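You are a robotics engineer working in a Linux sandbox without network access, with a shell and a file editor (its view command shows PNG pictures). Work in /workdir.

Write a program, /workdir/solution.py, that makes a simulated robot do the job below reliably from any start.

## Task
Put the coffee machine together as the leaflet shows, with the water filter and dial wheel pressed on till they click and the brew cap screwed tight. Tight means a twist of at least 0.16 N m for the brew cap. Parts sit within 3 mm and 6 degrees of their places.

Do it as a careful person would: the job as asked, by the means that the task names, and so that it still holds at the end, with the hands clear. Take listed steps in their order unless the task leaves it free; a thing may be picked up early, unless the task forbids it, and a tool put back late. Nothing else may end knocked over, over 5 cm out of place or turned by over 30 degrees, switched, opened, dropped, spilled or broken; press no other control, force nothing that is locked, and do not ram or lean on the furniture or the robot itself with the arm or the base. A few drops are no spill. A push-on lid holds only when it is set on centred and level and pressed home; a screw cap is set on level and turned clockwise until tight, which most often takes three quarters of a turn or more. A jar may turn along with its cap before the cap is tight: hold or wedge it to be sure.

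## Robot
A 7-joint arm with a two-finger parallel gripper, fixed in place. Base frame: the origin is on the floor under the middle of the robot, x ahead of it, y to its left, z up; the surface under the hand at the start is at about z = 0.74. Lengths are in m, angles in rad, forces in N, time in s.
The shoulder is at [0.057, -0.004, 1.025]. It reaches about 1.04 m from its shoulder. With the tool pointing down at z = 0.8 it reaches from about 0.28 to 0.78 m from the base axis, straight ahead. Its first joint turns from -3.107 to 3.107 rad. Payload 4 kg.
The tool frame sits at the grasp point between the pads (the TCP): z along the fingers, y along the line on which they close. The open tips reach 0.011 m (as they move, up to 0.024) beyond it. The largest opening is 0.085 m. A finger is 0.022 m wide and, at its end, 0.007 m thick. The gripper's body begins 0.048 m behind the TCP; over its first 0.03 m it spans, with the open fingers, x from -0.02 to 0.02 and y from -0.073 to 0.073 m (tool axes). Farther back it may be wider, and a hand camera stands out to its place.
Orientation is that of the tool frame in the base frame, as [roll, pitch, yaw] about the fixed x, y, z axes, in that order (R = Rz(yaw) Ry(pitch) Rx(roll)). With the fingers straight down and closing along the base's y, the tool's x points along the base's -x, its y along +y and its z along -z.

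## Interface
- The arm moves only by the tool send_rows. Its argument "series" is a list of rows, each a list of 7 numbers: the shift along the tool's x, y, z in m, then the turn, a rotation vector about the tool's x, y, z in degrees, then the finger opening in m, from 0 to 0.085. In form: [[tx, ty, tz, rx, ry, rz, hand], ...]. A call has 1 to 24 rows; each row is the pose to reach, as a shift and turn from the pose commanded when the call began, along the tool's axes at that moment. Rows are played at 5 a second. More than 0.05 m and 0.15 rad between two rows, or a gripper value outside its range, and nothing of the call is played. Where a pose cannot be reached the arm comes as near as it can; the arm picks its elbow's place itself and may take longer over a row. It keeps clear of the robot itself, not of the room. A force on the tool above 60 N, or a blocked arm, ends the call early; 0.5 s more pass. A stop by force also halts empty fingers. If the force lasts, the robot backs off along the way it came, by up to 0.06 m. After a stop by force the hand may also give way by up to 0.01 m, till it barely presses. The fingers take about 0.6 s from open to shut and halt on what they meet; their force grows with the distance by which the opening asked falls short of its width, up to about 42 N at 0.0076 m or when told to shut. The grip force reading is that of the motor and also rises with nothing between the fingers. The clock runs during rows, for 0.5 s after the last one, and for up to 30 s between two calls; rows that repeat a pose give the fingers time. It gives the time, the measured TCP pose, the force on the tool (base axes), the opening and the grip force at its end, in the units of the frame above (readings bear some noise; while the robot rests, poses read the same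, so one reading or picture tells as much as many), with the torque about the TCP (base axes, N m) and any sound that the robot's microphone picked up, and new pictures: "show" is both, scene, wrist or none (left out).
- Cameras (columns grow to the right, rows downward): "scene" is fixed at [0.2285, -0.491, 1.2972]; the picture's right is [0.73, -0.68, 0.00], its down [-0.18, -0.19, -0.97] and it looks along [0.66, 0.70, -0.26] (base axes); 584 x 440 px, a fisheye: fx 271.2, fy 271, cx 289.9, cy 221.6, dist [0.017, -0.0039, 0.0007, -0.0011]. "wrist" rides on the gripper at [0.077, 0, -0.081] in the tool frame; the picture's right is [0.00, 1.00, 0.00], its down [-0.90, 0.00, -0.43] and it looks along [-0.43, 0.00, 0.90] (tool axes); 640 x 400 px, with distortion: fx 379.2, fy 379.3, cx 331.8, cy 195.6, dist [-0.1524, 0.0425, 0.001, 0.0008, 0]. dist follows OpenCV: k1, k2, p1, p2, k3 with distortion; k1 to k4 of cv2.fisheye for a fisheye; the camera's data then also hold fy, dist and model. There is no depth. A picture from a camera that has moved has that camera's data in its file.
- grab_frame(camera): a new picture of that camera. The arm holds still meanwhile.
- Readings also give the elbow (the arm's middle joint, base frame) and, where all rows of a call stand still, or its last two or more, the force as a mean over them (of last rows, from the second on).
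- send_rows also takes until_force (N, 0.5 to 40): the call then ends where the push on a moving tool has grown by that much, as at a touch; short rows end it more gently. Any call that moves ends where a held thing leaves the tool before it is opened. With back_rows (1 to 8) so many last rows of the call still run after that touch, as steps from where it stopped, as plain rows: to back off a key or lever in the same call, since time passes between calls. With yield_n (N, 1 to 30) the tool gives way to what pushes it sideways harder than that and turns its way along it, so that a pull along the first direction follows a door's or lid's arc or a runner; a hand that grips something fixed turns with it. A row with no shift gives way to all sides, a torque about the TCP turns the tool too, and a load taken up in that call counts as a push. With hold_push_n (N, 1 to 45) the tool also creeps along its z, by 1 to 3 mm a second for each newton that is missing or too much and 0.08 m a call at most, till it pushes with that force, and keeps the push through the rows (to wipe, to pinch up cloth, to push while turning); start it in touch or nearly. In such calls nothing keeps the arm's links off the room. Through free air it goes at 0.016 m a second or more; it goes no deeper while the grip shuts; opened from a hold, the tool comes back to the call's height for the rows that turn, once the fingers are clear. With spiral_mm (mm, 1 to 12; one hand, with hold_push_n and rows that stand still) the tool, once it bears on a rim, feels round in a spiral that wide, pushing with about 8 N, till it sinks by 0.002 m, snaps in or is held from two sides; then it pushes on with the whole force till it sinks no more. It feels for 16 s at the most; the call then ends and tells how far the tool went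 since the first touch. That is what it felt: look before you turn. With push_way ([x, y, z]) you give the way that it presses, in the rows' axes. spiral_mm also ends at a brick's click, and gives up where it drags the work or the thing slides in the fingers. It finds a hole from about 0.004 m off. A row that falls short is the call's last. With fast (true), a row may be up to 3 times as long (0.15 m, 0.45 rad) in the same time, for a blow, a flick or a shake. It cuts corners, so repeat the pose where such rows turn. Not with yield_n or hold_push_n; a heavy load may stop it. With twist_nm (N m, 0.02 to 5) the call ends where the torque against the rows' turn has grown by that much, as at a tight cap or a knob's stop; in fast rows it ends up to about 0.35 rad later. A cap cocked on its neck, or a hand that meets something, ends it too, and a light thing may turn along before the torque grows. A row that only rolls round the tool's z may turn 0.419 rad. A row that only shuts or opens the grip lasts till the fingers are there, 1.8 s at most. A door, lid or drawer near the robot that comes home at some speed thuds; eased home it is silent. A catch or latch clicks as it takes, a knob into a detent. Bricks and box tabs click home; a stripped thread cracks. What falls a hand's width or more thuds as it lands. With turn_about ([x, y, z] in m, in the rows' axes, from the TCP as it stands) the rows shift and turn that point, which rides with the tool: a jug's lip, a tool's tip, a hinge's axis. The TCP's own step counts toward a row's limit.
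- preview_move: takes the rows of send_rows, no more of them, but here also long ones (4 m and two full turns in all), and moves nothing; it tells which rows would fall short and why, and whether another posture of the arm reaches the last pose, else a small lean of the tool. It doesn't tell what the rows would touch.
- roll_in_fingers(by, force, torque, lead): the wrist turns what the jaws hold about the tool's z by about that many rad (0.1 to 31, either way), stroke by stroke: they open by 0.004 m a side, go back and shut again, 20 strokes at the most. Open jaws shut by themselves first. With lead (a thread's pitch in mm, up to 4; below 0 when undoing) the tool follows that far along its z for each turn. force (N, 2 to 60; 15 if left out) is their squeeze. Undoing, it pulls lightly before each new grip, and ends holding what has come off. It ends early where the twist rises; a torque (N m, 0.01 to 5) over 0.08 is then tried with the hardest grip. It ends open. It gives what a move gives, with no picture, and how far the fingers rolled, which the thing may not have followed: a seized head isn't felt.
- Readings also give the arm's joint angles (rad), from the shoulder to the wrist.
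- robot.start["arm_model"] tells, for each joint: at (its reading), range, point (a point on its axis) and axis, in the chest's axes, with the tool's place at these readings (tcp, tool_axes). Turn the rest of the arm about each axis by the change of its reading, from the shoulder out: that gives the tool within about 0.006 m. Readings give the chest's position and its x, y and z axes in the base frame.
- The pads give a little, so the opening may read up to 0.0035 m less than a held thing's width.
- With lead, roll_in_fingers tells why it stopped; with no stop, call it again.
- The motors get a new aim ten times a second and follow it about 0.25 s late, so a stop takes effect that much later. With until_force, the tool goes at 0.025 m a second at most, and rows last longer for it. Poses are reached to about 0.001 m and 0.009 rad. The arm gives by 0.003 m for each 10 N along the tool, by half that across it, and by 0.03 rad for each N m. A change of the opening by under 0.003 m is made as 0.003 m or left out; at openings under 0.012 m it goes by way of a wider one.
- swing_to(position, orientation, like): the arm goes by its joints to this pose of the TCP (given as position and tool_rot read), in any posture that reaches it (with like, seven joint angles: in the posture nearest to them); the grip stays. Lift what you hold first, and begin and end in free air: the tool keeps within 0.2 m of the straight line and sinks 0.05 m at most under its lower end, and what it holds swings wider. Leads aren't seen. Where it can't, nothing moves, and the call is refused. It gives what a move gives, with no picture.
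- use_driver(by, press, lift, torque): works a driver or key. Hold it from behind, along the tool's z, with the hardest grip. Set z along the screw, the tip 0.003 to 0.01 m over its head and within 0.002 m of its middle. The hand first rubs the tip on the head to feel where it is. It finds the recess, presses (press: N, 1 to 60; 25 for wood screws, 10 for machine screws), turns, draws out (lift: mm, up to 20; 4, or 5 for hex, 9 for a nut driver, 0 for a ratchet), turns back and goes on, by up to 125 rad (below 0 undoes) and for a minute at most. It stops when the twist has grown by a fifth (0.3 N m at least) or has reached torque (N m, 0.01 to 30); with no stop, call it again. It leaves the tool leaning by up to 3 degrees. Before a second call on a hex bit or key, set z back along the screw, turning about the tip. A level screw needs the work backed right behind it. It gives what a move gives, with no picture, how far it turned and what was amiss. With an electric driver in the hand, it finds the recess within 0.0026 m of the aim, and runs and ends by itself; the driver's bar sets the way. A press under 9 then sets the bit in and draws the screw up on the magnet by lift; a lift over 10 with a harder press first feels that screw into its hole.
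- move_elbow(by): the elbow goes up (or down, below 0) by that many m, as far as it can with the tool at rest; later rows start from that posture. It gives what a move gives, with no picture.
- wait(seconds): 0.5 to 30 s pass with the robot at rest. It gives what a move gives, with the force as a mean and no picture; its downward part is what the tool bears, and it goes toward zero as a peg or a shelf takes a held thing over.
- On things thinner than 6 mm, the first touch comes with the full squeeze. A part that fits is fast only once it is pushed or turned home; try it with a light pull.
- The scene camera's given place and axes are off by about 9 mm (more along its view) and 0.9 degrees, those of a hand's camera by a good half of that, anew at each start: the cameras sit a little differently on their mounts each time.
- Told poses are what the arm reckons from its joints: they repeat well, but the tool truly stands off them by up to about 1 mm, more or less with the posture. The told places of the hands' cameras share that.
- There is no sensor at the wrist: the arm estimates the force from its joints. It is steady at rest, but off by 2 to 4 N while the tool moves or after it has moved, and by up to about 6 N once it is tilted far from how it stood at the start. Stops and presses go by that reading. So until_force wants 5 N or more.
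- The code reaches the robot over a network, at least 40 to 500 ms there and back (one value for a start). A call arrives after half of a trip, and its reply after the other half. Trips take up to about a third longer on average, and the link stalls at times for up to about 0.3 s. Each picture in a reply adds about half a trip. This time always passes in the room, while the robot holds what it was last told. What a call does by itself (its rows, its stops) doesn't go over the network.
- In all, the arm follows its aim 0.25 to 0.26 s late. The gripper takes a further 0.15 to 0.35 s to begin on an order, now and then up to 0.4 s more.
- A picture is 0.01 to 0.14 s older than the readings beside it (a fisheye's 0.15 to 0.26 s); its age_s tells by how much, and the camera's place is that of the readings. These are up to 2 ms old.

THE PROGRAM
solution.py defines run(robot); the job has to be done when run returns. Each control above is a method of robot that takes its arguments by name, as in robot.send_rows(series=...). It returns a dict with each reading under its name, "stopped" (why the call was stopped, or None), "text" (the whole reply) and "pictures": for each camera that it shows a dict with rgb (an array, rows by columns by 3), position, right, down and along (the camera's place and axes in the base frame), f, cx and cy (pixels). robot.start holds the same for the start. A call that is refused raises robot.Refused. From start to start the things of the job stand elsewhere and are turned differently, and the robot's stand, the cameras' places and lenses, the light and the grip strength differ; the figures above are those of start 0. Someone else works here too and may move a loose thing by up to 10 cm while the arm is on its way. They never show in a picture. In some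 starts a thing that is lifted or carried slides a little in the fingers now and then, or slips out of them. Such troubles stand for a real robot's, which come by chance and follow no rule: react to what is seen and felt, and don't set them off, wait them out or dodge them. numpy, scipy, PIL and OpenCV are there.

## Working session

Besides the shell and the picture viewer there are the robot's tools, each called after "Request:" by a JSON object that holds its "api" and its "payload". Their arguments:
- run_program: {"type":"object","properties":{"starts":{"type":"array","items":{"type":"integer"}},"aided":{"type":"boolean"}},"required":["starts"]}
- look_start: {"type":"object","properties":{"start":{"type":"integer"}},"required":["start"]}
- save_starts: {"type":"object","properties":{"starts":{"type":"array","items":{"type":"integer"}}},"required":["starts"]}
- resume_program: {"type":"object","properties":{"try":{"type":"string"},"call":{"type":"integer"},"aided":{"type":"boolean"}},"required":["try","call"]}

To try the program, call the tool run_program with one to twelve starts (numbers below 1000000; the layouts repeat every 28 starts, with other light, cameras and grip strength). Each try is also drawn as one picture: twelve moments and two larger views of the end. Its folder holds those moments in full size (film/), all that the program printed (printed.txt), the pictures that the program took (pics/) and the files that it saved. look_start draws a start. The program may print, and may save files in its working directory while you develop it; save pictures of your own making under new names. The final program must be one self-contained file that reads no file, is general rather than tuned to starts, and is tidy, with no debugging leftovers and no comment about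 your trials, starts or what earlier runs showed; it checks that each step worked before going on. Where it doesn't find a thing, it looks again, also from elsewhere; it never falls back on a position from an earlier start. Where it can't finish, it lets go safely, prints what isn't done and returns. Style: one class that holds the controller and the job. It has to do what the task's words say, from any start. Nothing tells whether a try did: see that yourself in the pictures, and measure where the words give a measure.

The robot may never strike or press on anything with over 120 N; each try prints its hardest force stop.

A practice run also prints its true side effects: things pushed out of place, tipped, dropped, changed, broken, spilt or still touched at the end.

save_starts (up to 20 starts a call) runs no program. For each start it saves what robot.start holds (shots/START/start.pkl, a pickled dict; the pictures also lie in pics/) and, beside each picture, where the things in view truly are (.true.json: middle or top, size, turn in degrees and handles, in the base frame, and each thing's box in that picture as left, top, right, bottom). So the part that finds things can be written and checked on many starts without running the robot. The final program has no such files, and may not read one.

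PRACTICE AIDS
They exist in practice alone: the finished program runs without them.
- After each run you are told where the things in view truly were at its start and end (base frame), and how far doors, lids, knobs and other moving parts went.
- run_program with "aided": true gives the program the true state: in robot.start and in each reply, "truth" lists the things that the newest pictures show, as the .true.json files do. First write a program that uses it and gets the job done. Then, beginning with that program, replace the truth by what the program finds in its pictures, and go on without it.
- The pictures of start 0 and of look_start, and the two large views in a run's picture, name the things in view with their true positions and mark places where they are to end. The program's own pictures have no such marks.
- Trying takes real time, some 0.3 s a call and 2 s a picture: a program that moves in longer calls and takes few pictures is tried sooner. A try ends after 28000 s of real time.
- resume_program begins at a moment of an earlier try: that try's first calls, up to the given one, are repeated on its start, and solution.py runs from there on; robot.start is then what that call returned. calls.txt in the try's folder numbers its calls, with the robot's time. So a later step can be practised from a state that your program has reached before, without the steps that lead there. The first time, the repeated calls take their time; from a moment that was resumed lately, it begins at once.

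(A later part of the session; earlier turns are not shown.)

Request:
{"api": "run_program", "payload": {"starts": [600], "aided": true}}

```text
start 600: the program ran to its end; ended at 11 s after 6 calls; force stops 0; side effects: none; picture: runs/039_start600/film.png
truly, at the start (base frame, m): coffee machine middle [0.479, 0.367, 0.811], turned -145.0 degrees; capsule bin middle [0.004, 0.613, 0.762], turned -114.0 degrees; drip cup middle [0.41, 0.622, 0.756], turned 150.0 degrees; drip grid middle [0.112, 0.67, 0.747], turned -100.0 degrees; water tank middle [0.634, 0.116, 0.797], turned -168.0 degrees; tank lid middle [0.739, 0.368, 0.752], turned 122.0 degrees; brew chamber middle [0.248, 0.737, 0.764], turned 36.0 degrees; coffee capsule middle [0.235, 0.433, 0.755], turned -178.0 degrees; coffee spout middle [0.29, 0.262, 0.756], turned -13.0 degrees; water filter middle [0.661, 0.233, 0.758], turned 138.0 degrees; brew cap middle [0.248, 0.618, 0.766], turned -69.0 degrees; dial wheel middle [0.482, 0.108, 0.749], turned -61.0 degrees
truly, at the end (base frame, m): coffee machine middle [0.479, 0.367, 0.811], turned -145.0 degrees; capsule bin middle [0.004, 0.613, 0.762], turned -114.0 degrees; drip cup middle [0.41, 0.622, 0.756], turned 150.0 degrees; drip grid middle [0.112, 0.67, 0.747], turned -100.0 degrees; water tank middle [0.634, 0.116, 0.797], turned -168.0 degrees; tank lid middle [0.739, 0.368, 0.752], turned 122.0 degrees; brew chamber middle [0.248, 0.737, 0.764], turned 36.0 degrees; coffee capsule middle [0.235, 0.433, 0.755], turned -178.0 degrees; coffee spout middle [0.29, 0.262, 0.756], turned -13.0 degrees; water filter middle [0.661, 0.233, 0.758], turned 138.0 degrees; brew cap middle [0.248, 0.618, 0.766],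 turned -69.0 degrees; dial wheel middle [0.482, 0.108, 0.749], turned -61.0 degrees
the hand met something
```

```bash
cd /workdir; cat runs/039_start600/log.txt | cut -c1-250; grep -A18 '^#[56] ' runs/039_start600/replies.txt | grep -vE 'chest|moment|width|grasp' | cut -c1-250
```

```text
   5     6 REFUSED swing_to it found no way there; nothing moved {'position': [-0.25, 0.458, 1.109], 'like': [1.997, 0.66, -0.0, 0.762, -0.311, 1.791, 1.768], 'orientation': [3.142, -0.314, -2.46]}
   6    11   > send_rows stopped=stopped in row 16: the arm was blocked (arm near the robot's {} F [-1.1, 2.3, 0.0] at [-0.2184, 0.475, 1.1101]
   6    11 !! TROUBLE the hand met something in move < swing < go
#6 send_rows {'series': '16 rows last [0.4431, -0.188, 0.1428, 16.8296, 0.2068, -51.3988, 0.085]'}
t: 10.7
position: [-0.2184, 0.475, 1.1101]
tool_rot: [-3.14, -0.309, -2.527]
force: [-1.1, 2.3, 0.0]
joint angles: [1.808, 0.677, -0.335, 0.761, -0.101, 1.768, 1.662]
elbow: [0.0039, 0.2561, 1.3538]
joints allow a turn about the tool's z of: [0.349, -1.571]
stops so far: 1
stopped in row 16: the arm was blocked (arm near the robot's body); the commanded pose is now the measured one
```

```bash
cd /workdir; ls; wc -l src/*.py; cat src/50_job.py
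```

```text
P.pkl
P2.pkl
__pycache__
a.png
ab.py
b.png
bm.py
br.py
build.py
c.png
cal.pkl
cams.pkl
cast.npy
cast.py
ck.py
core.py
cr.py
dev.py
e1.py
e2.py
e3.py
e4.py
e5.py
e6.py
ed.py
ep.py
fin.py
fp.py
fq.py
fs.pkl
fs.py
fs2.py
gm.py
h0.txt
h1.py
h1.txt
hard1.pkl
hard2.pkl
hd.py
hn.py
l0.txt
l1.txt
lay.py
lay0.png
lay1.png
lf.py
loop.py
m1.py
m2.py
m3.py
m4.py
m5.py
m_scene0.png
m_scene1.png
m_wrist0.png
m_wrist1.png
mc.py
mc2.py
mc3.py
mc4.py
meas.py
mem.py
mm.py
mo.py
mont.py
mp.py
ns.py
o0.txt
o1.txt
off.py
pics
plans
rb.py
rd.py
reach.py
recal.py
rect.py
rp.py
rs.py
rs2.py
rs3.py
runs
scn.py
shots
sm.py
sm.sh
sol.py
solution.py
solution_v11.py
solution_v9.py
sp.py
sp2.py
sp3.py
sp4.py
src
src_v1
src_v10
src_v11
src_v2
src_v3
src_v4
src_v5
src_v6
src_v7
src_v8
src_v9
start0
t1.py
t10.py
t11.py
t12.py
t13.py
t14.py
t15.py
t16.py
t17.py
t18.py
t19.py
t2.py
t20.py
t21.py
t22.py
t3.py
t30.py
t31.py
t32.py
t4.py
t5.py
t6.py
t7.py
t8.py
t9.py
tab.py
ur.py
view.py
vw.py
wrap.py
   99 src/00_head.py
  125 src/10_models.py
  105 src/20_parts.py
  286 src/30_vision.py
   87 src/40_arm.py
  735 src/50_job.py
  280 src/60_handle.py
 1717 total
# ---------------------------------------------------------------- the job

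SIGHT = 18 * DEG  # between the fingers and a line of sight that passes them freely
SWEEP = 18 * DEG  # between the pictures of a survey
ON_TABLE = np.array([1, 1, 0, 0, 0, 20.0])  # how a thing on the table may be off, for each metre of doubt
ANYHOW = np.array([1, 1, 1, 20, 20, 20.0])  # the same for a thing that may be raised or tilted
SLIDE = np.array([4 * MM, 0.7 * MM, 5 * DEG])  # how a load may move between the pads: down, across and tilting
TIGHT = 0.3  # N m, well over what the cap needs
GIVE = 0.0003  # of the arm along the tool, for each newton
FLOORS = np.array([0, 16, 47, 126, 135]) * MM  # the table, the machine's base, the grid, the lid and the top
AWKWARD = 3  # the cost from which a grasp is cramped or near the arm's limits
REGRASP = 2  # the cost of setting a part down and taking it anew
WELLS = 9 * MM  # how deep the seats in the machine's base are
SEARCHES = [  # a slanted look near by or a sweep at a radius; a faint find counts only at last
    Bag(slant=slant, radius=radius, least=least) for slant, radius, least in
    ((8, 0, 0.4), (0, 0.55, 0.4), (35, 0, 0.36), (0, 0.66, 0.36), (0, 0.42, 0.3), (20, 0, 0), (0, 0.55, 0))]


def no_cover(_):
    return NO_FACES


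def is_seen(found):
    return found.edge > 0.25 and found.score > 0.18 or found.edge > 0.55 and found.colour > 0.12


def best_borne_out(fits):
    """Of like poses, the one that explains the most edges: one that only lacks some of them fits well, too."""
    merits = [found.prior * found.edge * (found.colour + 0.7 * np.clip(found.contrast, -0.6, 0.6)) for found in fits]
    return fits[np.argmax([found.count * (merit - 0.45 * max(merits)) for found, merit in zip(fits, merits)])]


class Trouble(Exception):
    """A step did not work."""


class CoffeeMachineBuilder:
    def __init__(self, robot):
        self.robot = robot
        self.arm = arm_from(robot.start)
        self.held = None
        self.fast = False  # the part in work has clicked or is tight
        self.lost = None  # where it was last known, if it has gone astray
        self.misses = []  # where it seemed to lie but could not be taken
        self.take(robot.start)
        self.opening = OPEN
        told = inverse(self.tool) @ camera_pose(robot.start["pictures"]["wrist"])
        self.camera = Bag(told=told, mount=told, table=USUAL_TABLE)
        self.machine = None
        self.machine_doubtful = False
        self.ground = None
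        self.places = {}
        self.seated = []
        self.failures = Counter()

    # ------------------------------------------------------------ moving

    def take(self, reply):
        """Note a reply's readings. Returns whether the call was stopped."""
        self.tool = frame(reply["position"], Rotation.from_euler("xyz", reply["tool_rot"]).as_matrix())
        self.joints, self.width = np.array(reply["joint angles"]), reply["width"]
        self.force, self.moment = np.array(reply["force"]), np.array(reply["moment"])
        self.fast |= any(sound in reply.get("heard", "") for sound in ("snap", "click"))
        if self.held and ("left the tool" in str(reply["stopped"])
                          or self.width < max(self.held.width - 6 * MM, 0.4 * self.held.width)):
            self.places.pop(self.held.part.name)
            self.lost, self.held = self.tool @ self.held.pose, None
            raise Trouble("it slipped out of the fingers")
        return bool(reply["stopped"])

    def rows_to(self, poses):
        rows, last = [], np.zeros(3)
        for step in inverse(self.tool) @ np.array(poses):
            turn = rotation_of(step)
            last = min(turn, turn - 2 * np.pi * unit(turn), key=lambda option: norm(option - last))
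            rows.append([*step[:3, 3].tolist(), *(last / DEG).tolist(), self.opening])
        return rows

    def follow(self, poses, **guards):
        """Pass through the poses and come to rest. Returns whether the tool was stopped on the way."""
        poses = [*poses, poses[-1]]
        for first in range(0, len(poses), 24):
            if self.take(self.robot.send_rows(series=self.rows_to(poses[first:first + 24]), **guards)):
                return True
        return False

    def move(self, *goals, step=0.02, **guards):
        poses = [self.tool]
        for goal in goals:
            poses += line(poses[-1], goal, step)
        if self.follow(poses[1:], **guards):
            raise Trouble("the hand met something")

    def settle(self, goal):
        """Take out what the arm is off by after a move."""
        for _ in range(3):
            if norm((self.tool - goal)[:3, 3]) > 0.55 * MM or norm(rotation_of(inverse(goal) @ self.tool)) > 0.4 * DEG:
                self.move(goal, goal)

    def set_fingers(self, opening):
        self.opening = float(opening)
        self.take(self.robot.send_rows(series=[[0, 0, 0, 0, 0, 0, self.opening]] * 3))

    def open_hand(self):
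        """Open the fingers wide, as soon as there is room for that."""
        tools = [shifted(self.tool, UP * height) for height in np.arange(0, 0.15, 0.02)]
        tool = next((tool for tool in tools if self.clearance([tool], hand_points(OPEN)) > 4 * MM), tools[-1])
        if tool is not tools[0]:
            self.move(within_reach(self.arm, tool))
        if self.opening < OPEN:
            self.set_fingers(OPEN)

    def load_points(self):
        return apply(self.held.pose, self.held.part.shape.skin) if self.held else np.zeros((0, 3))

    def rise(self, pose, load):
        """Poses from this one up to where hand and load pass over everything."""
        tallest = max([0.145] + [apply(pose, shape.skin)[:, 2].max() - TABLE for shape, pose in self.things()])
        height = TABLE + tallest + 0.04 + norm(load, axis=1).max(initial=0.04) - pose[2, 3]
        heights = np.linspace(0, height, int(height / 0.03) + 2)[1:] if height > 0 else ()
        return [within_reach(self.arm, shifted(pose, UP * z)) for z in heights] or [pose]

    def skylines(self):
        """How high things stand over each cell of the table, as maps with margins of 5 to 30 mm round them."""
        tops = np.zeros_like(self.ground.hill)
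        for shape, pose in self.things():
            for solid in shape.solids:
                corners = apply(pose @ solid.pose, solid.half * list(product((-1, 1), repeat=3)))
                corners -= self.ground.cells[0, 0]
                hull = cv2.convexHull(np.int32(np.round(corners[:, :2] / 0.005)))
                tops = np.maximum(tops, cv2.fillConvexPoly(np.zeros_like(tops), hull, corners[:, 2].max()))
        discs = [cv2.getStructuringElement(cv2.MORPH_ELLIPSE, (size, size)) for size in range(3, 15, 2)]
        return [np.maximum(self.ground.hill, cv2.dilate(tops, disc)) for disc in discs]

    def low_road(self, goal, joints, points):
        """Poses that take the load to the goal low over the table, round what stands there and clear of its edge.

        The hand turns as on the joints' own way. A node of the search is the load's x and y and how far that turn is.
        """
        load, skylines, step = self.load_points(), self.skylines(), 0.02
        turns = step * np.arange(int(np.abs(joints - self.joints) @ (7.5, 2, 4, 2, 7.5, 7.5, 7.5)) + 2)
        own_way = [self.tool, *(tool_at(self.arm, q) for q in np.linspace(self.joints, joints, len(turns))[1:-1]), goal]
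        turning = Slerp(turns, Rotation.from_matrix(np.array(own_way)[:, :3, :3]))
        ends = np.array([(*apply(tool, load.mean(0))[:2], turn) for tool, turn in ((self.tool, 0), (goal, turns[-1]))])

        def tools_at(nodes, widest):
            tools = np.tile(np.eye(4), (len(nodes), 1, 1))
            tools[:, :3, :3] = turning(np.clip(nodes[:, 2], 0, turns[-1])).as_matrix()
            tools[:, :3, 3] = nodes - tools[:, :3, :3] @ load.mean(0)
            for tool, from_end in zip(tools, KDTree(ends).query(nodes)[0]):
                spots, skyline = apply(tool, points), skylines[min(int(from_end / 0.015), widest)]
                tool[2, 3] += (self.on_ground(skyline, spots) - spots[:, 2]).max() + TABLE + 0.025
            return tools

        def rate(nodes):
            tools = tools_at(nodes, 5)
            fall = tools[:, 2, 3] + (tools[:, 2, :3] @ load.T).min(1) - TABLE
            edge = (0.03 / (0.01 + self.on_ground(self.ground.inside, nodes))) ** 2
            effort = np.minimum(strain(self.arm, tools[:, None]).min(1), 100)
            wall = self.on_ground(self.ground.hill, tools[:, :3, 3] - self.arm.hand * tools[:, :3, 2])
            return fall, fall + (0.1 + 3 * fall) * edge + 0.02 * (1 + effort) + 2 * wall
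        cells = self.ground.cells[::4, ::4, :2].reshape(-1, 2)
        cells = cells[KDTree(np.linspace(*ends[:, :2], 20)).query(cells)[0] < 0.27]
        grid = np.array([ends[0], *((x, y, turn) for turn, (x, y) in product(turns, cells)), ends[1]])
        falls, perils = np.concatenate([rate(nodes) for nodes in np.array_split(grid, len(turns))], 1)
        road = tools_at(safest_way(grid, falls, perils, step), 3)
        road[[0, -1], 2, 3] = np.maximum(road[[0, -1], 2, 3], (self.tool[2, 3], goal[2, 3]))
        road[:, 2, 3] = maximum_filter1d(road[:, 2, 3], 3)
        return [*(within_reach(self.arm, tool) for tool in road), goal]

    def can_follow(self, poses):
        some = [poses[k] for k in np.unique(np.linspace(0, len(poses) - 1, 24).astype(int))]
        try:
            return "would fall short" not in self.robot.preview_move(series=self.rows_to(some))
        except self.robot.Refused:
            return False

    def raise_elbow(self):
        """On a long turn the arm may let its elbow sag until the forearm could meet the machine."""
        wanted = postures(self.arm, self.tool)[strain(self.arm, self.tool[None]).argmin()]
        sag = self.arm.upper * (np.cos(wanted[1]) - np.cos(self.joints[1]))
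        if sag > 0.05:
            with suppress(self.robot.Refused):
                self.take(self.robot.move_elbow(by=float(sag)))

    def go(self, goal, onward=()):
        """Travel to a pose in free air, in a posture from which the arm can follow the onward poses."""
        load = self.load_points()
        swivel = strain(self.arm, np.array([goal, *onward])).argmin()
        joints, points = postures(self.arm, goal)[swivel], np.concatenate([hand_points(round(self.width, 3)), load])
        if self.held:
            road = self.low_road(goal, joints, points)
            if self.can_follow([*road, *onward]):
                for leg in np.array_split(road, len(road) // 14 + 1):
                    self.move(*leg, step=0.03)
                    self.raise_elbow()
                return
        if np.abs(joints - self.joints).max() < 0.6 and self.clearance(line(self.tool, goal), points) > 0.012:
            return self.move(goal)
        way_up, way_down = self.rise(self.tool, load), self.rise(goal, load)[::-1]
        if way_up[-1] is not self.tool:
            self.move(*way_up, step=0.035)
        start = postures(self.arm, self.tool)[0]
        pieces = int(abs(self.bearing(goal[:3, 3]) - self.bearing(self.tool[:3, 3])) / 1.1) + 1
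        for like in np.linspace(start, joints, pieces + 1)[1:-1]:
            self.swing(self.rise(tool_at(self.arm, like), load)[-1], like, swivel)
        self.swing(way_down[0], joints, swivel)
        if way_down[0] is not goal:
            self.move(*way_down[1:], goal, step=0.035)

    def swing(self, goal, like, swivel):
        """Go by the joints to the goal, or as near to it as their limits allow in this posture."""
        wanted = like + wrapped(postures(self.arm, goal)[swivel] - like)
        joints = np.clip(wanted, self.arm.limits[:, 0] + 0.05, self.arm.limits[:, 1] - 0.05)
        if (joints != wanted).any():
            goal = tool_at(self.arm, joints)
        try:
            reply = self.robot.swing_to(position=goal[:3, 3].tolist(), like=joints.tolist(),
                                        orientation=Rotation.from_matrix(goal[:3, :3]).as_euler("xyz").tolist())
        except self.robot.Refused:
            via = [tool_at(self.arm, q) for q in np.linspace(self.joints, joints, 6)[1:-1]]
            return self.move(*via, goal, step=0.035)
        if self.take(reply):
            raise Trouble("the hand met something")

    # ------------------------------------------------------------ what stands where

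    def things(self, but=None):
        """Shape and pose of all that is known and not in the hand."""
        poses = {**self.places, **{part.name: self.machine @ part.seat for part in self.seated}}
        known = [(part.shape, poses[part.name]) for part in PARTS
                 if part.name in poses and part is not but and not (self.held and part is self.held.part)]
        return known + ([(MACHINE, self.machine)] if self.machine is not None else [])

    def clearance(self, tools, points, but=None):
        """How near the points on the tool come to anything, at any of these poses."""
        points = np.concatenate([apply(tool, points) for tool in tools])
        gap = points[:, 2].min() - TABLE
        for shape, pose in self.things(but):
            for solid in shape.solids:
                near = points[norm(points - (pose @ solid.pose)[:3, 3], axis=1) < norm(solid.half) + 0.03]
                gap = distance(solid, pose, near).min(initial=gap)
        return gap

    def cover(self, but=None, machine=True):
        """A function that gives the faces which may hide something in a view."""
        faces = [apply(pose, shape.faces) for shape, pose in self.things(but) if machine or shape is not MACHINE]
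        faces = np.concatenate([NO_FACES, *faces])
        if self.held and self.held.part is not but:
            load = apply(inverse(self.camera.mount) @ self.held.pose, self.held.part.shape.faces)
            return lambda view: np.concatenate([apply(view.from_base, faces), load])
< truncated lines 398-643 >
...s, FLOORS, [landing])

    def inspect(self, part, pose, least):
        """Measure a part near this pose from close by. Returns whether its edges show at least that well."""
        self.places[part.name] = pose
        target, bearing = apply(pose, part.middle), self.bearing(pose[:3, 3])
        side = np.arctan2(pose[1, 0], pose[0, 0]) if part.turns and not flips_of(pose) % 2 else bearing + np.pi / 2
        views = [self.look(target, side, 45 * DEG, 0.28, either_side=True)]
        side = wrapped(np.arctan2(self.tool[1, 0], self.tool[0, 0]) - bearing)
        views.append(self.look(target, bearing + side / 2, 0, 0.3))
        if self.lost is None:
            found = self.fit_flat(part, pose, views, 4 * MM)
        else:
            views.append(self.look(target, bearing + side - np.sign(side) * np.pi / 2, 35 * DEG, 0.28, True))
            found = self.seek(part, relief(views, target, 0.12), views, FLOORS, [pose])
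        del self.places[part.name]
        if norm((pose - self.machine)[:2, 3]) > 0.19:  # away from the machine, little can pass for a part
            least *= 0.75
        if found and is_seen(found) and found.edge > least:
            self.places[part.name] = found.pose
        return part.name in self.places

    def locate(self, part):
        """Measure a loose part afresh, searching ever wider if it is not where it was. Returns whether it is found."""
        last = self.places.get(part.name)
        if last is not None and self.inspect(part, last, 0 if self.lost is None else SEARCHES[0].least):
            return True
        if self.lost is None:
            self.lost = self.machine if last is None else last
        for search in SEARCHES:
            if search.slant:
                found = self.search_near(part, search.slant * DEG)
            else:
                views, ground = self.sweep(search.radius)
                found = self.seek(part, ground, views, FLOORS[:1], [])
            if found and self.inspect(part, found.pose, search.least):
                return True
            if found:
                self.misses.append(found.pose)
        return False

    def see_load(self, view, pose, spread):
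        """The held part's pose in the fingers as this picture has it near the given one, and how well its edges fit."""
        shape, to_camera, faces = self.held.part.shape, inverse(self.camera.mount), self.cover(self.held.part)(view)
        down, pads = unit(-view.tool[2, :3] * (1, 0, 1)), UP * (fingertip(self.width) - 8 * MM)

        def slid(x):
            return nudged(pose, np.array([*(x[0] * down + x[1] * np.cross((0, 1, 0), down)), 0, x[2], 0]), pads)
        seen = slid(fit(shape, [view], lambda _, x: to_camera @ slid(x), spread, lambda _: faces))
        return Bag(pose=seen, edge=judge(shape, [view], lambda _: to_camera @ seen, lambda _: faces).edge)

    def has_slid(self, view):
        """Note how the held part sits in the fingers now. Returns whether that is far from how it was taken."""
        held = self.held
        still, moved = (self.see_load(view, held.seen, share * SLIDE) for share in (0.08, 1))
        if moved.edge > still.edge + 0.08:
            held.pose, held.seen = moved.pose @ inverse(held.seen) @ held.pose, moved.pose
        change, pads = held.pose @ inverse(held.taken), UP * (fingertip(self.width) - 8 * MM)
        return norm(apply(change, pads) - pads) > 2.4 * MM or norm(rotation_of(change)) > 2.5 * DEG

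    def see_machine(self, view):
        """How the machine stands off its known place in this picture, which takes in the arm's own error there."""
        for doubt in (2 * MM, 7 * MM):
            spread = np.array([doubt, doubt, 0.7 * MM, 0.002, 0.002, 4 * doubt])
            found = self.refit(MACHINE, self.machine, [view], spread, self.cover(machine=False))
            if found.edge > 0.35:
                break
        if found.edge < 0.2:
            self.machine_doubtful = True
            raise Trouble("the machine is not where it was")
        if norm(apply(found.pose, MACHINE.skin) - apply(self.machine, MACHINE.skin), axis=1).max() > 4 * MM:
            self.machine_doubtful = True
        return found.pose @ inverse(self.machine)

    def remeasure_machine(self):
        """Find the machine anew near its last place, with all that is seated on it."""
        target, bearing = self.machine[:3, 3], self.bearing(self.machine[:3, 3])
        views = [self.look(target, bearing + heading * DEG, 12 * DEG, 0.47) for heading in (80, 0, -80)]
        poses = [self.machine, *candidates(relief(views, target, 0.32, 0.004), MACHINE, np.eye(4), 2)]
        fits = [self.refit(MACHINE, pose, views, 4 * MM * ON_TABLE, self.cover(machine=False)) for pose in poses]
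        self.machine, self.machine_doubtful = max(fits, key=lambda found: found.edge).pose, False

    # ------------------------------------------------------------ planning

    def backed(self, tool, by=0.05):
        return tool @ frame(-UP * by)

    def site(self, part, grasps, poses, way, margin, offsets=((0, 0, 0),)):
        """A function that rates a grasp for handling the part at the best of these poses, and lower bounds for it.

        The tool may stand off the true grasp by one of the offsets. Each finger keeps half the margin from the part.
        """
        poses, offsets = zip(*((shifted(pose, offset), offset) for offset in offsets for pose in poses))
        tools = np.array(poses)[None] @ np.array([grasp.pose for grasp in grasps])[:, None]
        spans = np.array([[grasp.width] for grasp in grasps]) + 2 * np.abs((tools[..., :3, 1] * offsets).sum(-1))
        tilt = np.arccos(np.clip(-tools[..., 2, 2], -1, 1))
        usable = (tilt < 62 * DEG) & (spans < OPEN - 3 * MM)
        ends = shifted(tools[usable], way[-1])
        paths = np.stack([*(shifted(ends, offset - way[-1]) for offset in way),
                          self.backed(ends, 0.025), self.backed(ends)], 1)
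        bounds = np.full(tilt.shape, np.inf)
        bounds[usable] = strain(self.arm, paths).min(-1) if len(ends) else 0
        bounds += 1.2 * (tilt / (45 * DEG)) ** 2

        def rate(index):
            grasp, best = grasps[index], Bag(cost=np.inf)
            hand, load = hand_points(grasp.width), apply(inverse(grasp.pose), part.shape.skin)
            for k in np.argsort(bounds[index]):
                if bounds[index, k] >= best.cost:
                    break
                path = [shifted(tools[index, k], offset) for offset in way]
                parting = [path[-1], self.backed(path[-1], 0.025), self.backed(path[-1])]
                opening = min(OPEN, round(spans[index, k] + margin, 4))
                gap = min(self.clearance(path, hand, part), self.clearance(parting, hand_points(opening), part))
                if gap > 0.8 * MM:
                    above = self.clearance(self.rise(path[0], load), np.concatenate([hand[::4], load]), part)
                    cost = bounds[index, k] + 2.5 * np.exp(-gap / 0.004) + 3 * np.exp(-above / 0.004)
                    hills = self.hills([*path, parting[-1]])
                    cost += 60 * hills.dip + 40 * max(0, hills.height - 0.05)
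                    if above > 0 and cost < best.cost:
                        best = Bag(cost=cost, pose=poses[k], way=way, opening=opening)
            return best
        return Bag(rate=cache(rate), bounds=bounds.min(1))

    def free_spot(self, part):
        """A bare place on the table within easy reach."""
        cells = self.ground.cells[::3, ::3].reshape(-1, 3)
        room = self.ground.inside[::3, ::3].ravel()
        for shape, pose in self.things(part):
            for solid in shape.solids:
                room = np.minimum(room, distance(solid, pose, cells + UP * 0.01))
        out = norm((cells - self.arm.shoulder)[:, :2], axis=1)
        away = norm(cells - self.places[part.name][:3, 3], axis=1)
        return cells[np.argmax(np.minimum(room, 0.11) - 0.5 * np.maximum(np.abs(out - 0.5) - 0.08, 0) - 0.04 * away)]

    def stage(self, part, grasps, rest, spot):
        """A site on the table. A part that is laid down there does not point its top away from the arm."""
        poses = [frame(spot) @ spin(angle * DEG) @ rest.pose @ twin
                 for angle in range(0, 360, 20) for twin in (part.twins[::3] if rest.flips == 1 else part.twins[:1])]
        poses = [pose for pose in poses if pose[:2, 2] @ unit((spot - self.arm.shoulder)[:2]) < 0.2]
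        return self.site(part, grasps, poses, np.array(down(0.02, 0)), AMPLE)

    def source(self, part, cramped=False):
        """The site where a loose part lies. A cramped one may be taken a little off its middle."""
        fingers = (SCANT, [np.zeros(3), *outline(0, 7 * MM)[::4]]) if cramped else (AMPLE,)
        return self.site(part, part.grasps, self.places[part.name] @ part.twins, np.array(down(0.03, 0)), *fingers)

    def hardship(self, part):
        """The least cost of taking a loose part, or any cost that is not awkward."""
        source, least = self.source(part), np.inf
        for index in np.argsort(source.bounds):
            if least > max(source.bounds[index], AWKWARD):
                least = min(least, source.rate(index).cost)
        return least

    def hemmed_in_by(self, part):
        """The loose parts that would be much harder to take once this one is in its seat."""
        seat = self.machine @ part.seat
        near = [other for other in PARTS[PARTS.index(part) + 1:]
                if other.name in self.places and norm((self.places[other.name] - seat)[:2, 3]) < 0.2]
        self.seated.append(part)
        costs = [self.hardship(other) for other in near]
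        self.seated.pop()
        return [other for other, cost in zip(near, costs) if cost > AWKWARD and cost > self.hardship(other) + 1]

    def transfer(self, part, source, targets):
        """The cheapest grasp that serves at the source and at one of the targets, each given with a cost of its own."""
        costs = [grasp.cost + 0.4 * self.failures[id(grasp)] for grasp in part.grasps]
        options = [(detour + cost + target.bounds[index], index, target)
                   for detour, target in targets for index, cost in enumerate(costs)]
        best = Bag(cost=np.inf, site=None)
        for bound, index, target in sorted(options, key=lambda option: option[0] + source.bounds[option[1]]):
            if bound + source.bounds[index] >= best.cost:
                break
            if bound + source.rate(index).cost < best.cost:
                cost = bound - target.bounds[index] + source.rate(index).cost + target.rate(index).cost
                if cost < best.cost:
                    best = Bag(cost=cost, grasp=part.grasps[index], source=source.rate(index),
                               target=target.rate(index), site=target)
        return best

    def plan(self, part, to_seat, cramped=False):
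        """The best grasp, if any, with where to take the part: to its seat, or else to a better start on the table.

        There it is either turned more upright, or laid as the next grasp likes it best.
        A part that lies askew or cramped is not taken straight to its seat.
        """
        pose, source, way = self.places[part.name], self.source(part, cramped), part.way @ self.machine[:3, :3].T
        seat = self.site(part, part.grasps, self.machine @ part.seat @ part.twins, way, SCANT)
        if part.finish == "screw":
            seat.bounds[[grasp.pose[2, 2] > -np.cos(6 * DEG) for grasp in part.grasps]] = np.inf
        flips, spot = flips_of(pose), self.free_spot(part)
        stages = [(rest.flips, self.stage(part, part.grasps, rest, spot)) for rest in part.rests if rest.flips <= flips]
        onward = [(0, seat)] + [(REGRASP + 3 * level, stage) for level, stage in stages if level < flips]
        targets = onward[int(cramped or not to_seat or 0.07 < norm(pose[:2, 2]) < 0.997):]
        best = self.transfer(part, source, targets)
        if best.cost > 2 * REGRASP:
            for stage in (stage for level, stage in stages if level == flips):
                then = self.transfer(part, stage, onward)
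                targets.append((3 * REGRASP + min(then.cost, 15), stage))
                if then.site:
                    ready = self.site(part, part.grasps, then.source.pose @ part.twins, then.source.way, AMPLE)
                    targets.append((2 * REGRASP + then.cost, ready))
            best = self.transfer(part, source, targets)
        best.direct = best.site is seat
        return best if best.site else None

    def plan_shove(self, part):
        """A way, if any, for the shut fingers to push a part toward the open, off its middle so that it turns."""
        pose, spot, points = self.places[part.name], self.free_spot(part), hand_points(0)
        skin, middle = apply(pose, part.shape.skin), apply(pose, part.middle)
        heights = skin[:, 2].min() + 5 * MM, skin[:, 2].max() - 20 * MM
        hands = self.backed(np.array([pointing_down(self.bearing(middle) + heading * DEG, lean * DEG) for heading, lean
                                      in product(range(0, 360, 45), range(-60, 61, 20))]), fingertip(0))
        slants, options = norm(hands[:, :2, 2], axis=1), []
        for angle, (before, length) in product(range(0, 360, 20), ((0.035, 0.07), (0.02, 0.035))):
            way, aside = spin(angle * DEG)[:3, :2].T
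            goal, pushed = middle + way * 0.07, shifted(pose, way * length * 0.7)
            if (norm((goal - self.arm.shoulder)[:2]) > max(0.6, norm((middle - self.arm.shoulder)[:2]) + 0.01)
                    or self.on_ground(self.ground.inside, apply(pushed, part.shape.skin)).min() <= 0
                    or not self.has_room(part, pushed, 3 * MM)):
                continue
            for side, high in product((-1, 1), (0, 1)):
                tip = middle + way * ((skin - middle) @ way).min()
                tip += 0.65 * side * aside * ((skin - middle) @ (side * aside)).max()
                touches = shifted(hands, (*tip[:2], max(heights[:1 + high])) + 0.011 * np.outer(slants, UP))
                starts = shifted(touches, -way * before)
                paths = np.stack([self.backed(starts), starts, shifted(touches, way * length)], 1)
                costs = strain(self.arm, paths).min(1) + 1.6 * slants + side + high + 30 * norm(goal - spot)
                options += [Bag(cost=cost - 100 * length, tools=tools, pose=pushed)
                            for cost, tools in zip(costs, paths) if cost < np.inf]
        for option in sorted(options, key=lambda option: option.cost):
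            above, start, end = option.tools
            if (self.clearance([start, end], points[::3], part) > 3 * MM and self.hills(option.tools).dip == 0
                    and self.clearance(line(above, start), points) > 3 * MM
                    and self.clearance(line(start, end), points, part) > 3 * MM):
                return option
        return None
```

```bash
cd /workdir; cat src/00_head.py src/40_arm.py
```

```text
"""Puts the coffee machine together in the order of its leaflet.

Every thing has a small solid model. The wrist camera finds the things by fitting the models'
edges to its pictures, and its own mount is calibrated on the machine. A planner picks grasps
that the arm can reach both where a part lies and at its seat, with a regrasp on the table if
need be. Each part is carried low and round other things, measured in the hand, seated under a
force guard and then checked.

Model sizes are in millimetres, all else is in metres and radians. A pose is a 4 x 4 matrix.
"""
from collections import Counter
from contextlib import suppress
from functools import cache, lru_cache
from itertools import product
from types import SimpleNamespace as Bag

import cv2
import numpy as np
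from scipy.ndimage import gaussian_filter1d, maximum_filter1d
from scipy.sparse import csgraph, csr_matrix
from scipy.spatial import KDTree
from scipy.spatial.transform import Rotation, Slerp

MM = 1e-3
DEG = np.pi / 180
TABLE = 0.74
OPEN = 0.085
AMPLE, SCANT = 0.02, 0.007  # how much wider than a part the fingers open on the table, and in a tight spot
UP = np.array([0.0, 0.0, 1.0])
NO_FACES = np.zeros((0, 3, 3))
OPPONENTS = np.float32([[1 / 3, 1, 0.5], [1 / 3, -1, 0.5], [1 / 3, 0, -1]])  # brightness, red - green, yellow - blue
inverse = np.linalg.inv
norm = np.linalg.norm


# ---------------------------------------------------------------- poses

def frame(position=(0, 0, 0), rotation=(0, 0, 0)):
    """A pose from a position and a rotation vector or matrix."""
    rotation = np.asarray(rotation, float)
    pose = np.eye(4)
    pose[:3, :3] = cv2.Rodrigues(rotation)[0] if rotation.ndim == 1 else rotation
    pose[:3, 3] = position
    return pose


def spin(angle):
    return frame(rotation=UP * angle)


def shifted(pose, by):
    moved = pose.copy()
    moved[..., :3, 3] += by
    return moved


def nudged(pose, by, pivot):
    """The pose shifted by the first three numbers and turned about the pivot by the last three."""
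    return frame(pivot + by[:3], by[3:6]) @ shifted(pose, -pivot)


def apply(pose, points):
    return points @ pose[:3, :3].T + pose[:3, 3]


def unit(vectors):
    return vectors / (norm(vectors, axis=-1, keepdims=True) + 1e-12)


def wrapped(angles):
    return (angles + np.pi) % (2 * np.pi) - np.pi


def rotation_of(pose):
    return Rotation.from_matrix(pose[:3, :3]).as_rotvec()


def between(start, end, share):
    step = inverse(start) @ end
    return start @ frame(step[:3, 3] * share, rotation_of(step) * share)


def line(start, end, step=0.02):
    """Poses along the straight way from start (left out) to end."""
    way = inverse(start) @ end
    count = int(max(norm(way[:3, 3]) / step, norm(rotation_of(way)) / min(7 * step, 0.14))) + 1
    return [between(start, end, (k + 1) / count) for k in range(count)]


def flips_of(pose):
    """Quarter turns between upright and this pose."""
    return round(np.arccos(np.clip(pose[2, 2], -1, 1)) / (np.pi / 2))


def pointing_down(heading, lean=0.0):
    """Fingers down and the camera's side toward the heading; the wrist leans to that side."""
    return spin(heading) @ frame(rotation=(np.pi, 0, 0)) @ frame(rotation=(0, -lean, 0))


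# ---------------------------------------------------------------- the arm

SWIVELS = np.array([0, -20, 20, -40, 40]) * DEG


def about_z(angles):
    c, s, zero = np.cos(angles), np.sin(angles), np.zeros_like(angles)
    return np.stack([c, -s, zero, s, c, zero, zero, zero, zero + 1], -1).reshape(*angles.shape, 3, 3)


def about_y(angles):
    return about_z(angles)[..., [1, 2, 0], :][..., [1, 2, 0]]


def arm_from(start):
    told = start["arm_model"]
    points = np.array(told["point"] + [told["tcp"]])
    upper, fore, hand = norm(np.diff(points[[1, 3, 5, 7]], axis=0), axis=1)
    limits = np.array(told["range"])
    limits[3, 0] = 0.09  # the elbow stays a little bent
    return Bag(shoulder=np.array(start["chest position"]) + (*points[0, :2], points[1, 2]),
               upper=upper, fore=fore, hand=hand, limits=limits)


def tool_at(arm, q):
    """The tool's pose at these joint angles, to about a centimetre."""
    pose = frame(arm.shoulder)
    for roll, bend, length in ((q[0], q[1], arm.upper), (-q[2], q[3], arm.fore), (-q[4], q[5], arm.hand)):
        pose = pose @ spin(roll) @ frame(rotation=(0, bend, 0)) @ frame(UP * length)
    return pose @ spin(np.pi - q[6])


def postures(arm, poses):
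    """Joint angles for each pose and each swivel of the elbow: [..., swivel, joint]."""
    rotation = poses[..., None, :3, :3]
    wrist = poses[..., None, :3, 3] - arm.hand * rotation[..., 2] - arm.shoulder
    reach = norm(wrist, axis=-1, keepdims=True)
    out = wrist / reach
    above = unit(UP - out * out[..., 2:])
    aside = above * np.cos(SWIVELS)[:, None] + np.cross(out, above) * np.sin(SWIVELS)[:, None]
    rise = np.arccos(np.clip((arm.upper ** 2 + reach ** 2 - arm.fore ** 2) / (2 * arm.upper * reach), -1, 1))
    upper = out * np.cos(rise) + aside * np.sin(rise)
    ahead = np.where((upper[..., :2] * out[..., :2]).sum(-1) < 0, -1.0, 1.0)
    q1 = np.arctan2(ahead * upper[..., 1], ahead * upper[..., 0])
    q2 = ahead * np.arccos(np.clip(upper[..., 2], -1, 1))
    axes = about_z(q1) @ about_y(q2)
    fore = (unit(wrist - arm.upper * upper)[..., None, :] @ axes)[..., 0, :]
    q3 = -np.arctan2(fore[..., 1], fore[..., 0])
    q4 = np.arccos(np.clip(fore[..., 2], -1, 1))
    rest = (axes @ about_z(-q3) @ about_y(q4)).swapaxes(-1, -2) @ rotation * (-1, -1, 1)
    q5 = -np.arctan2(rest[..., 1, 2], rest[..., 0, 2])
    q6 = np.arccos(np.clip(rest[..., 2, 2], -1, 1))
    q7 = -np.arctan2(rest[..., 2, 1], -rest[..., 2, 0])
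    return np.stack([q1, q2, q3, q4, q5, q6, q7], -1)


def strain(arm, paths):
    """How awkward each path [..., pose] is at each swivel; infinite where the arm cannot follow it."""
    q = postures(arm, paths)
    room = np.minimum(q - arm.limits[:, 0], arm.limits[:, 1] - q)
    room[..., 5] = np.minimum(room[..., 5], q[..., 5])
    tight = (np.maximum(0, 1 - room / (0.4, 0.4, 0.4, 0.55, 0.4, 0.4, 0.4)) ** 2) @ (1, 1, 1, 3, 1, 1, 1)
    cost = tight.max(-2) + 0.6 * np.abs(SWIVELS)
    jump = np.abs(np.diff(q, axis=-3, prepend=q[..., :1, :, :])).max((-1, -3))
    return np.where((room.min((-1, -3)) < 0.06) | (jump > 2), np.inf, cost)


def within_reach(arm, pose):
    """The pose, drawn level toward the shoulder or away from it as far as the arm needs."""
    wrist = pose[:3, 3] - arm.hand * pose[:3, 2] - arm.shoulder
    spans = np.sqrt(np.maximum(np.array([0.28, 0.724]) ** 2 - wrist[2] ** 2, 0.01))
    level = norm(wrist[:2])
    return shifted(pose, (*wrist[:2] * (np.clip(level, *spans) / level - 1), 0))


def safest_way(nodes, heights, peril, step):
    """A smooth way over a grid of nodes, from the first to the last, with the least peril summed along it."""
    a, b = KDTree(nodes).query_pairs(1.8 * step, output_type="ndarray").T
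    lengths = np.hypot(norm(nodes[a] - nodes[b], axis=1), heights[a] - heights[b])
    graph = csr_matrix((lengths * (peril[a] + peril[b]), (a, b)), shape=(len(nodes), len(nodes)))
    onward = csgraph.dijkstra(graph, directed=False, indices=len(nodes) - 1, return_predecessors=True)[1]
    way = [0]
    while onward[way[-1]] >= 0:
        way.append(onward[way[-1]])
    return gaussian_filter1d(np.pad(nodes[way], ((4, 4), (0, 0)), "reflect", reflect_type="odd"), 1, 0)[4:-4]
```

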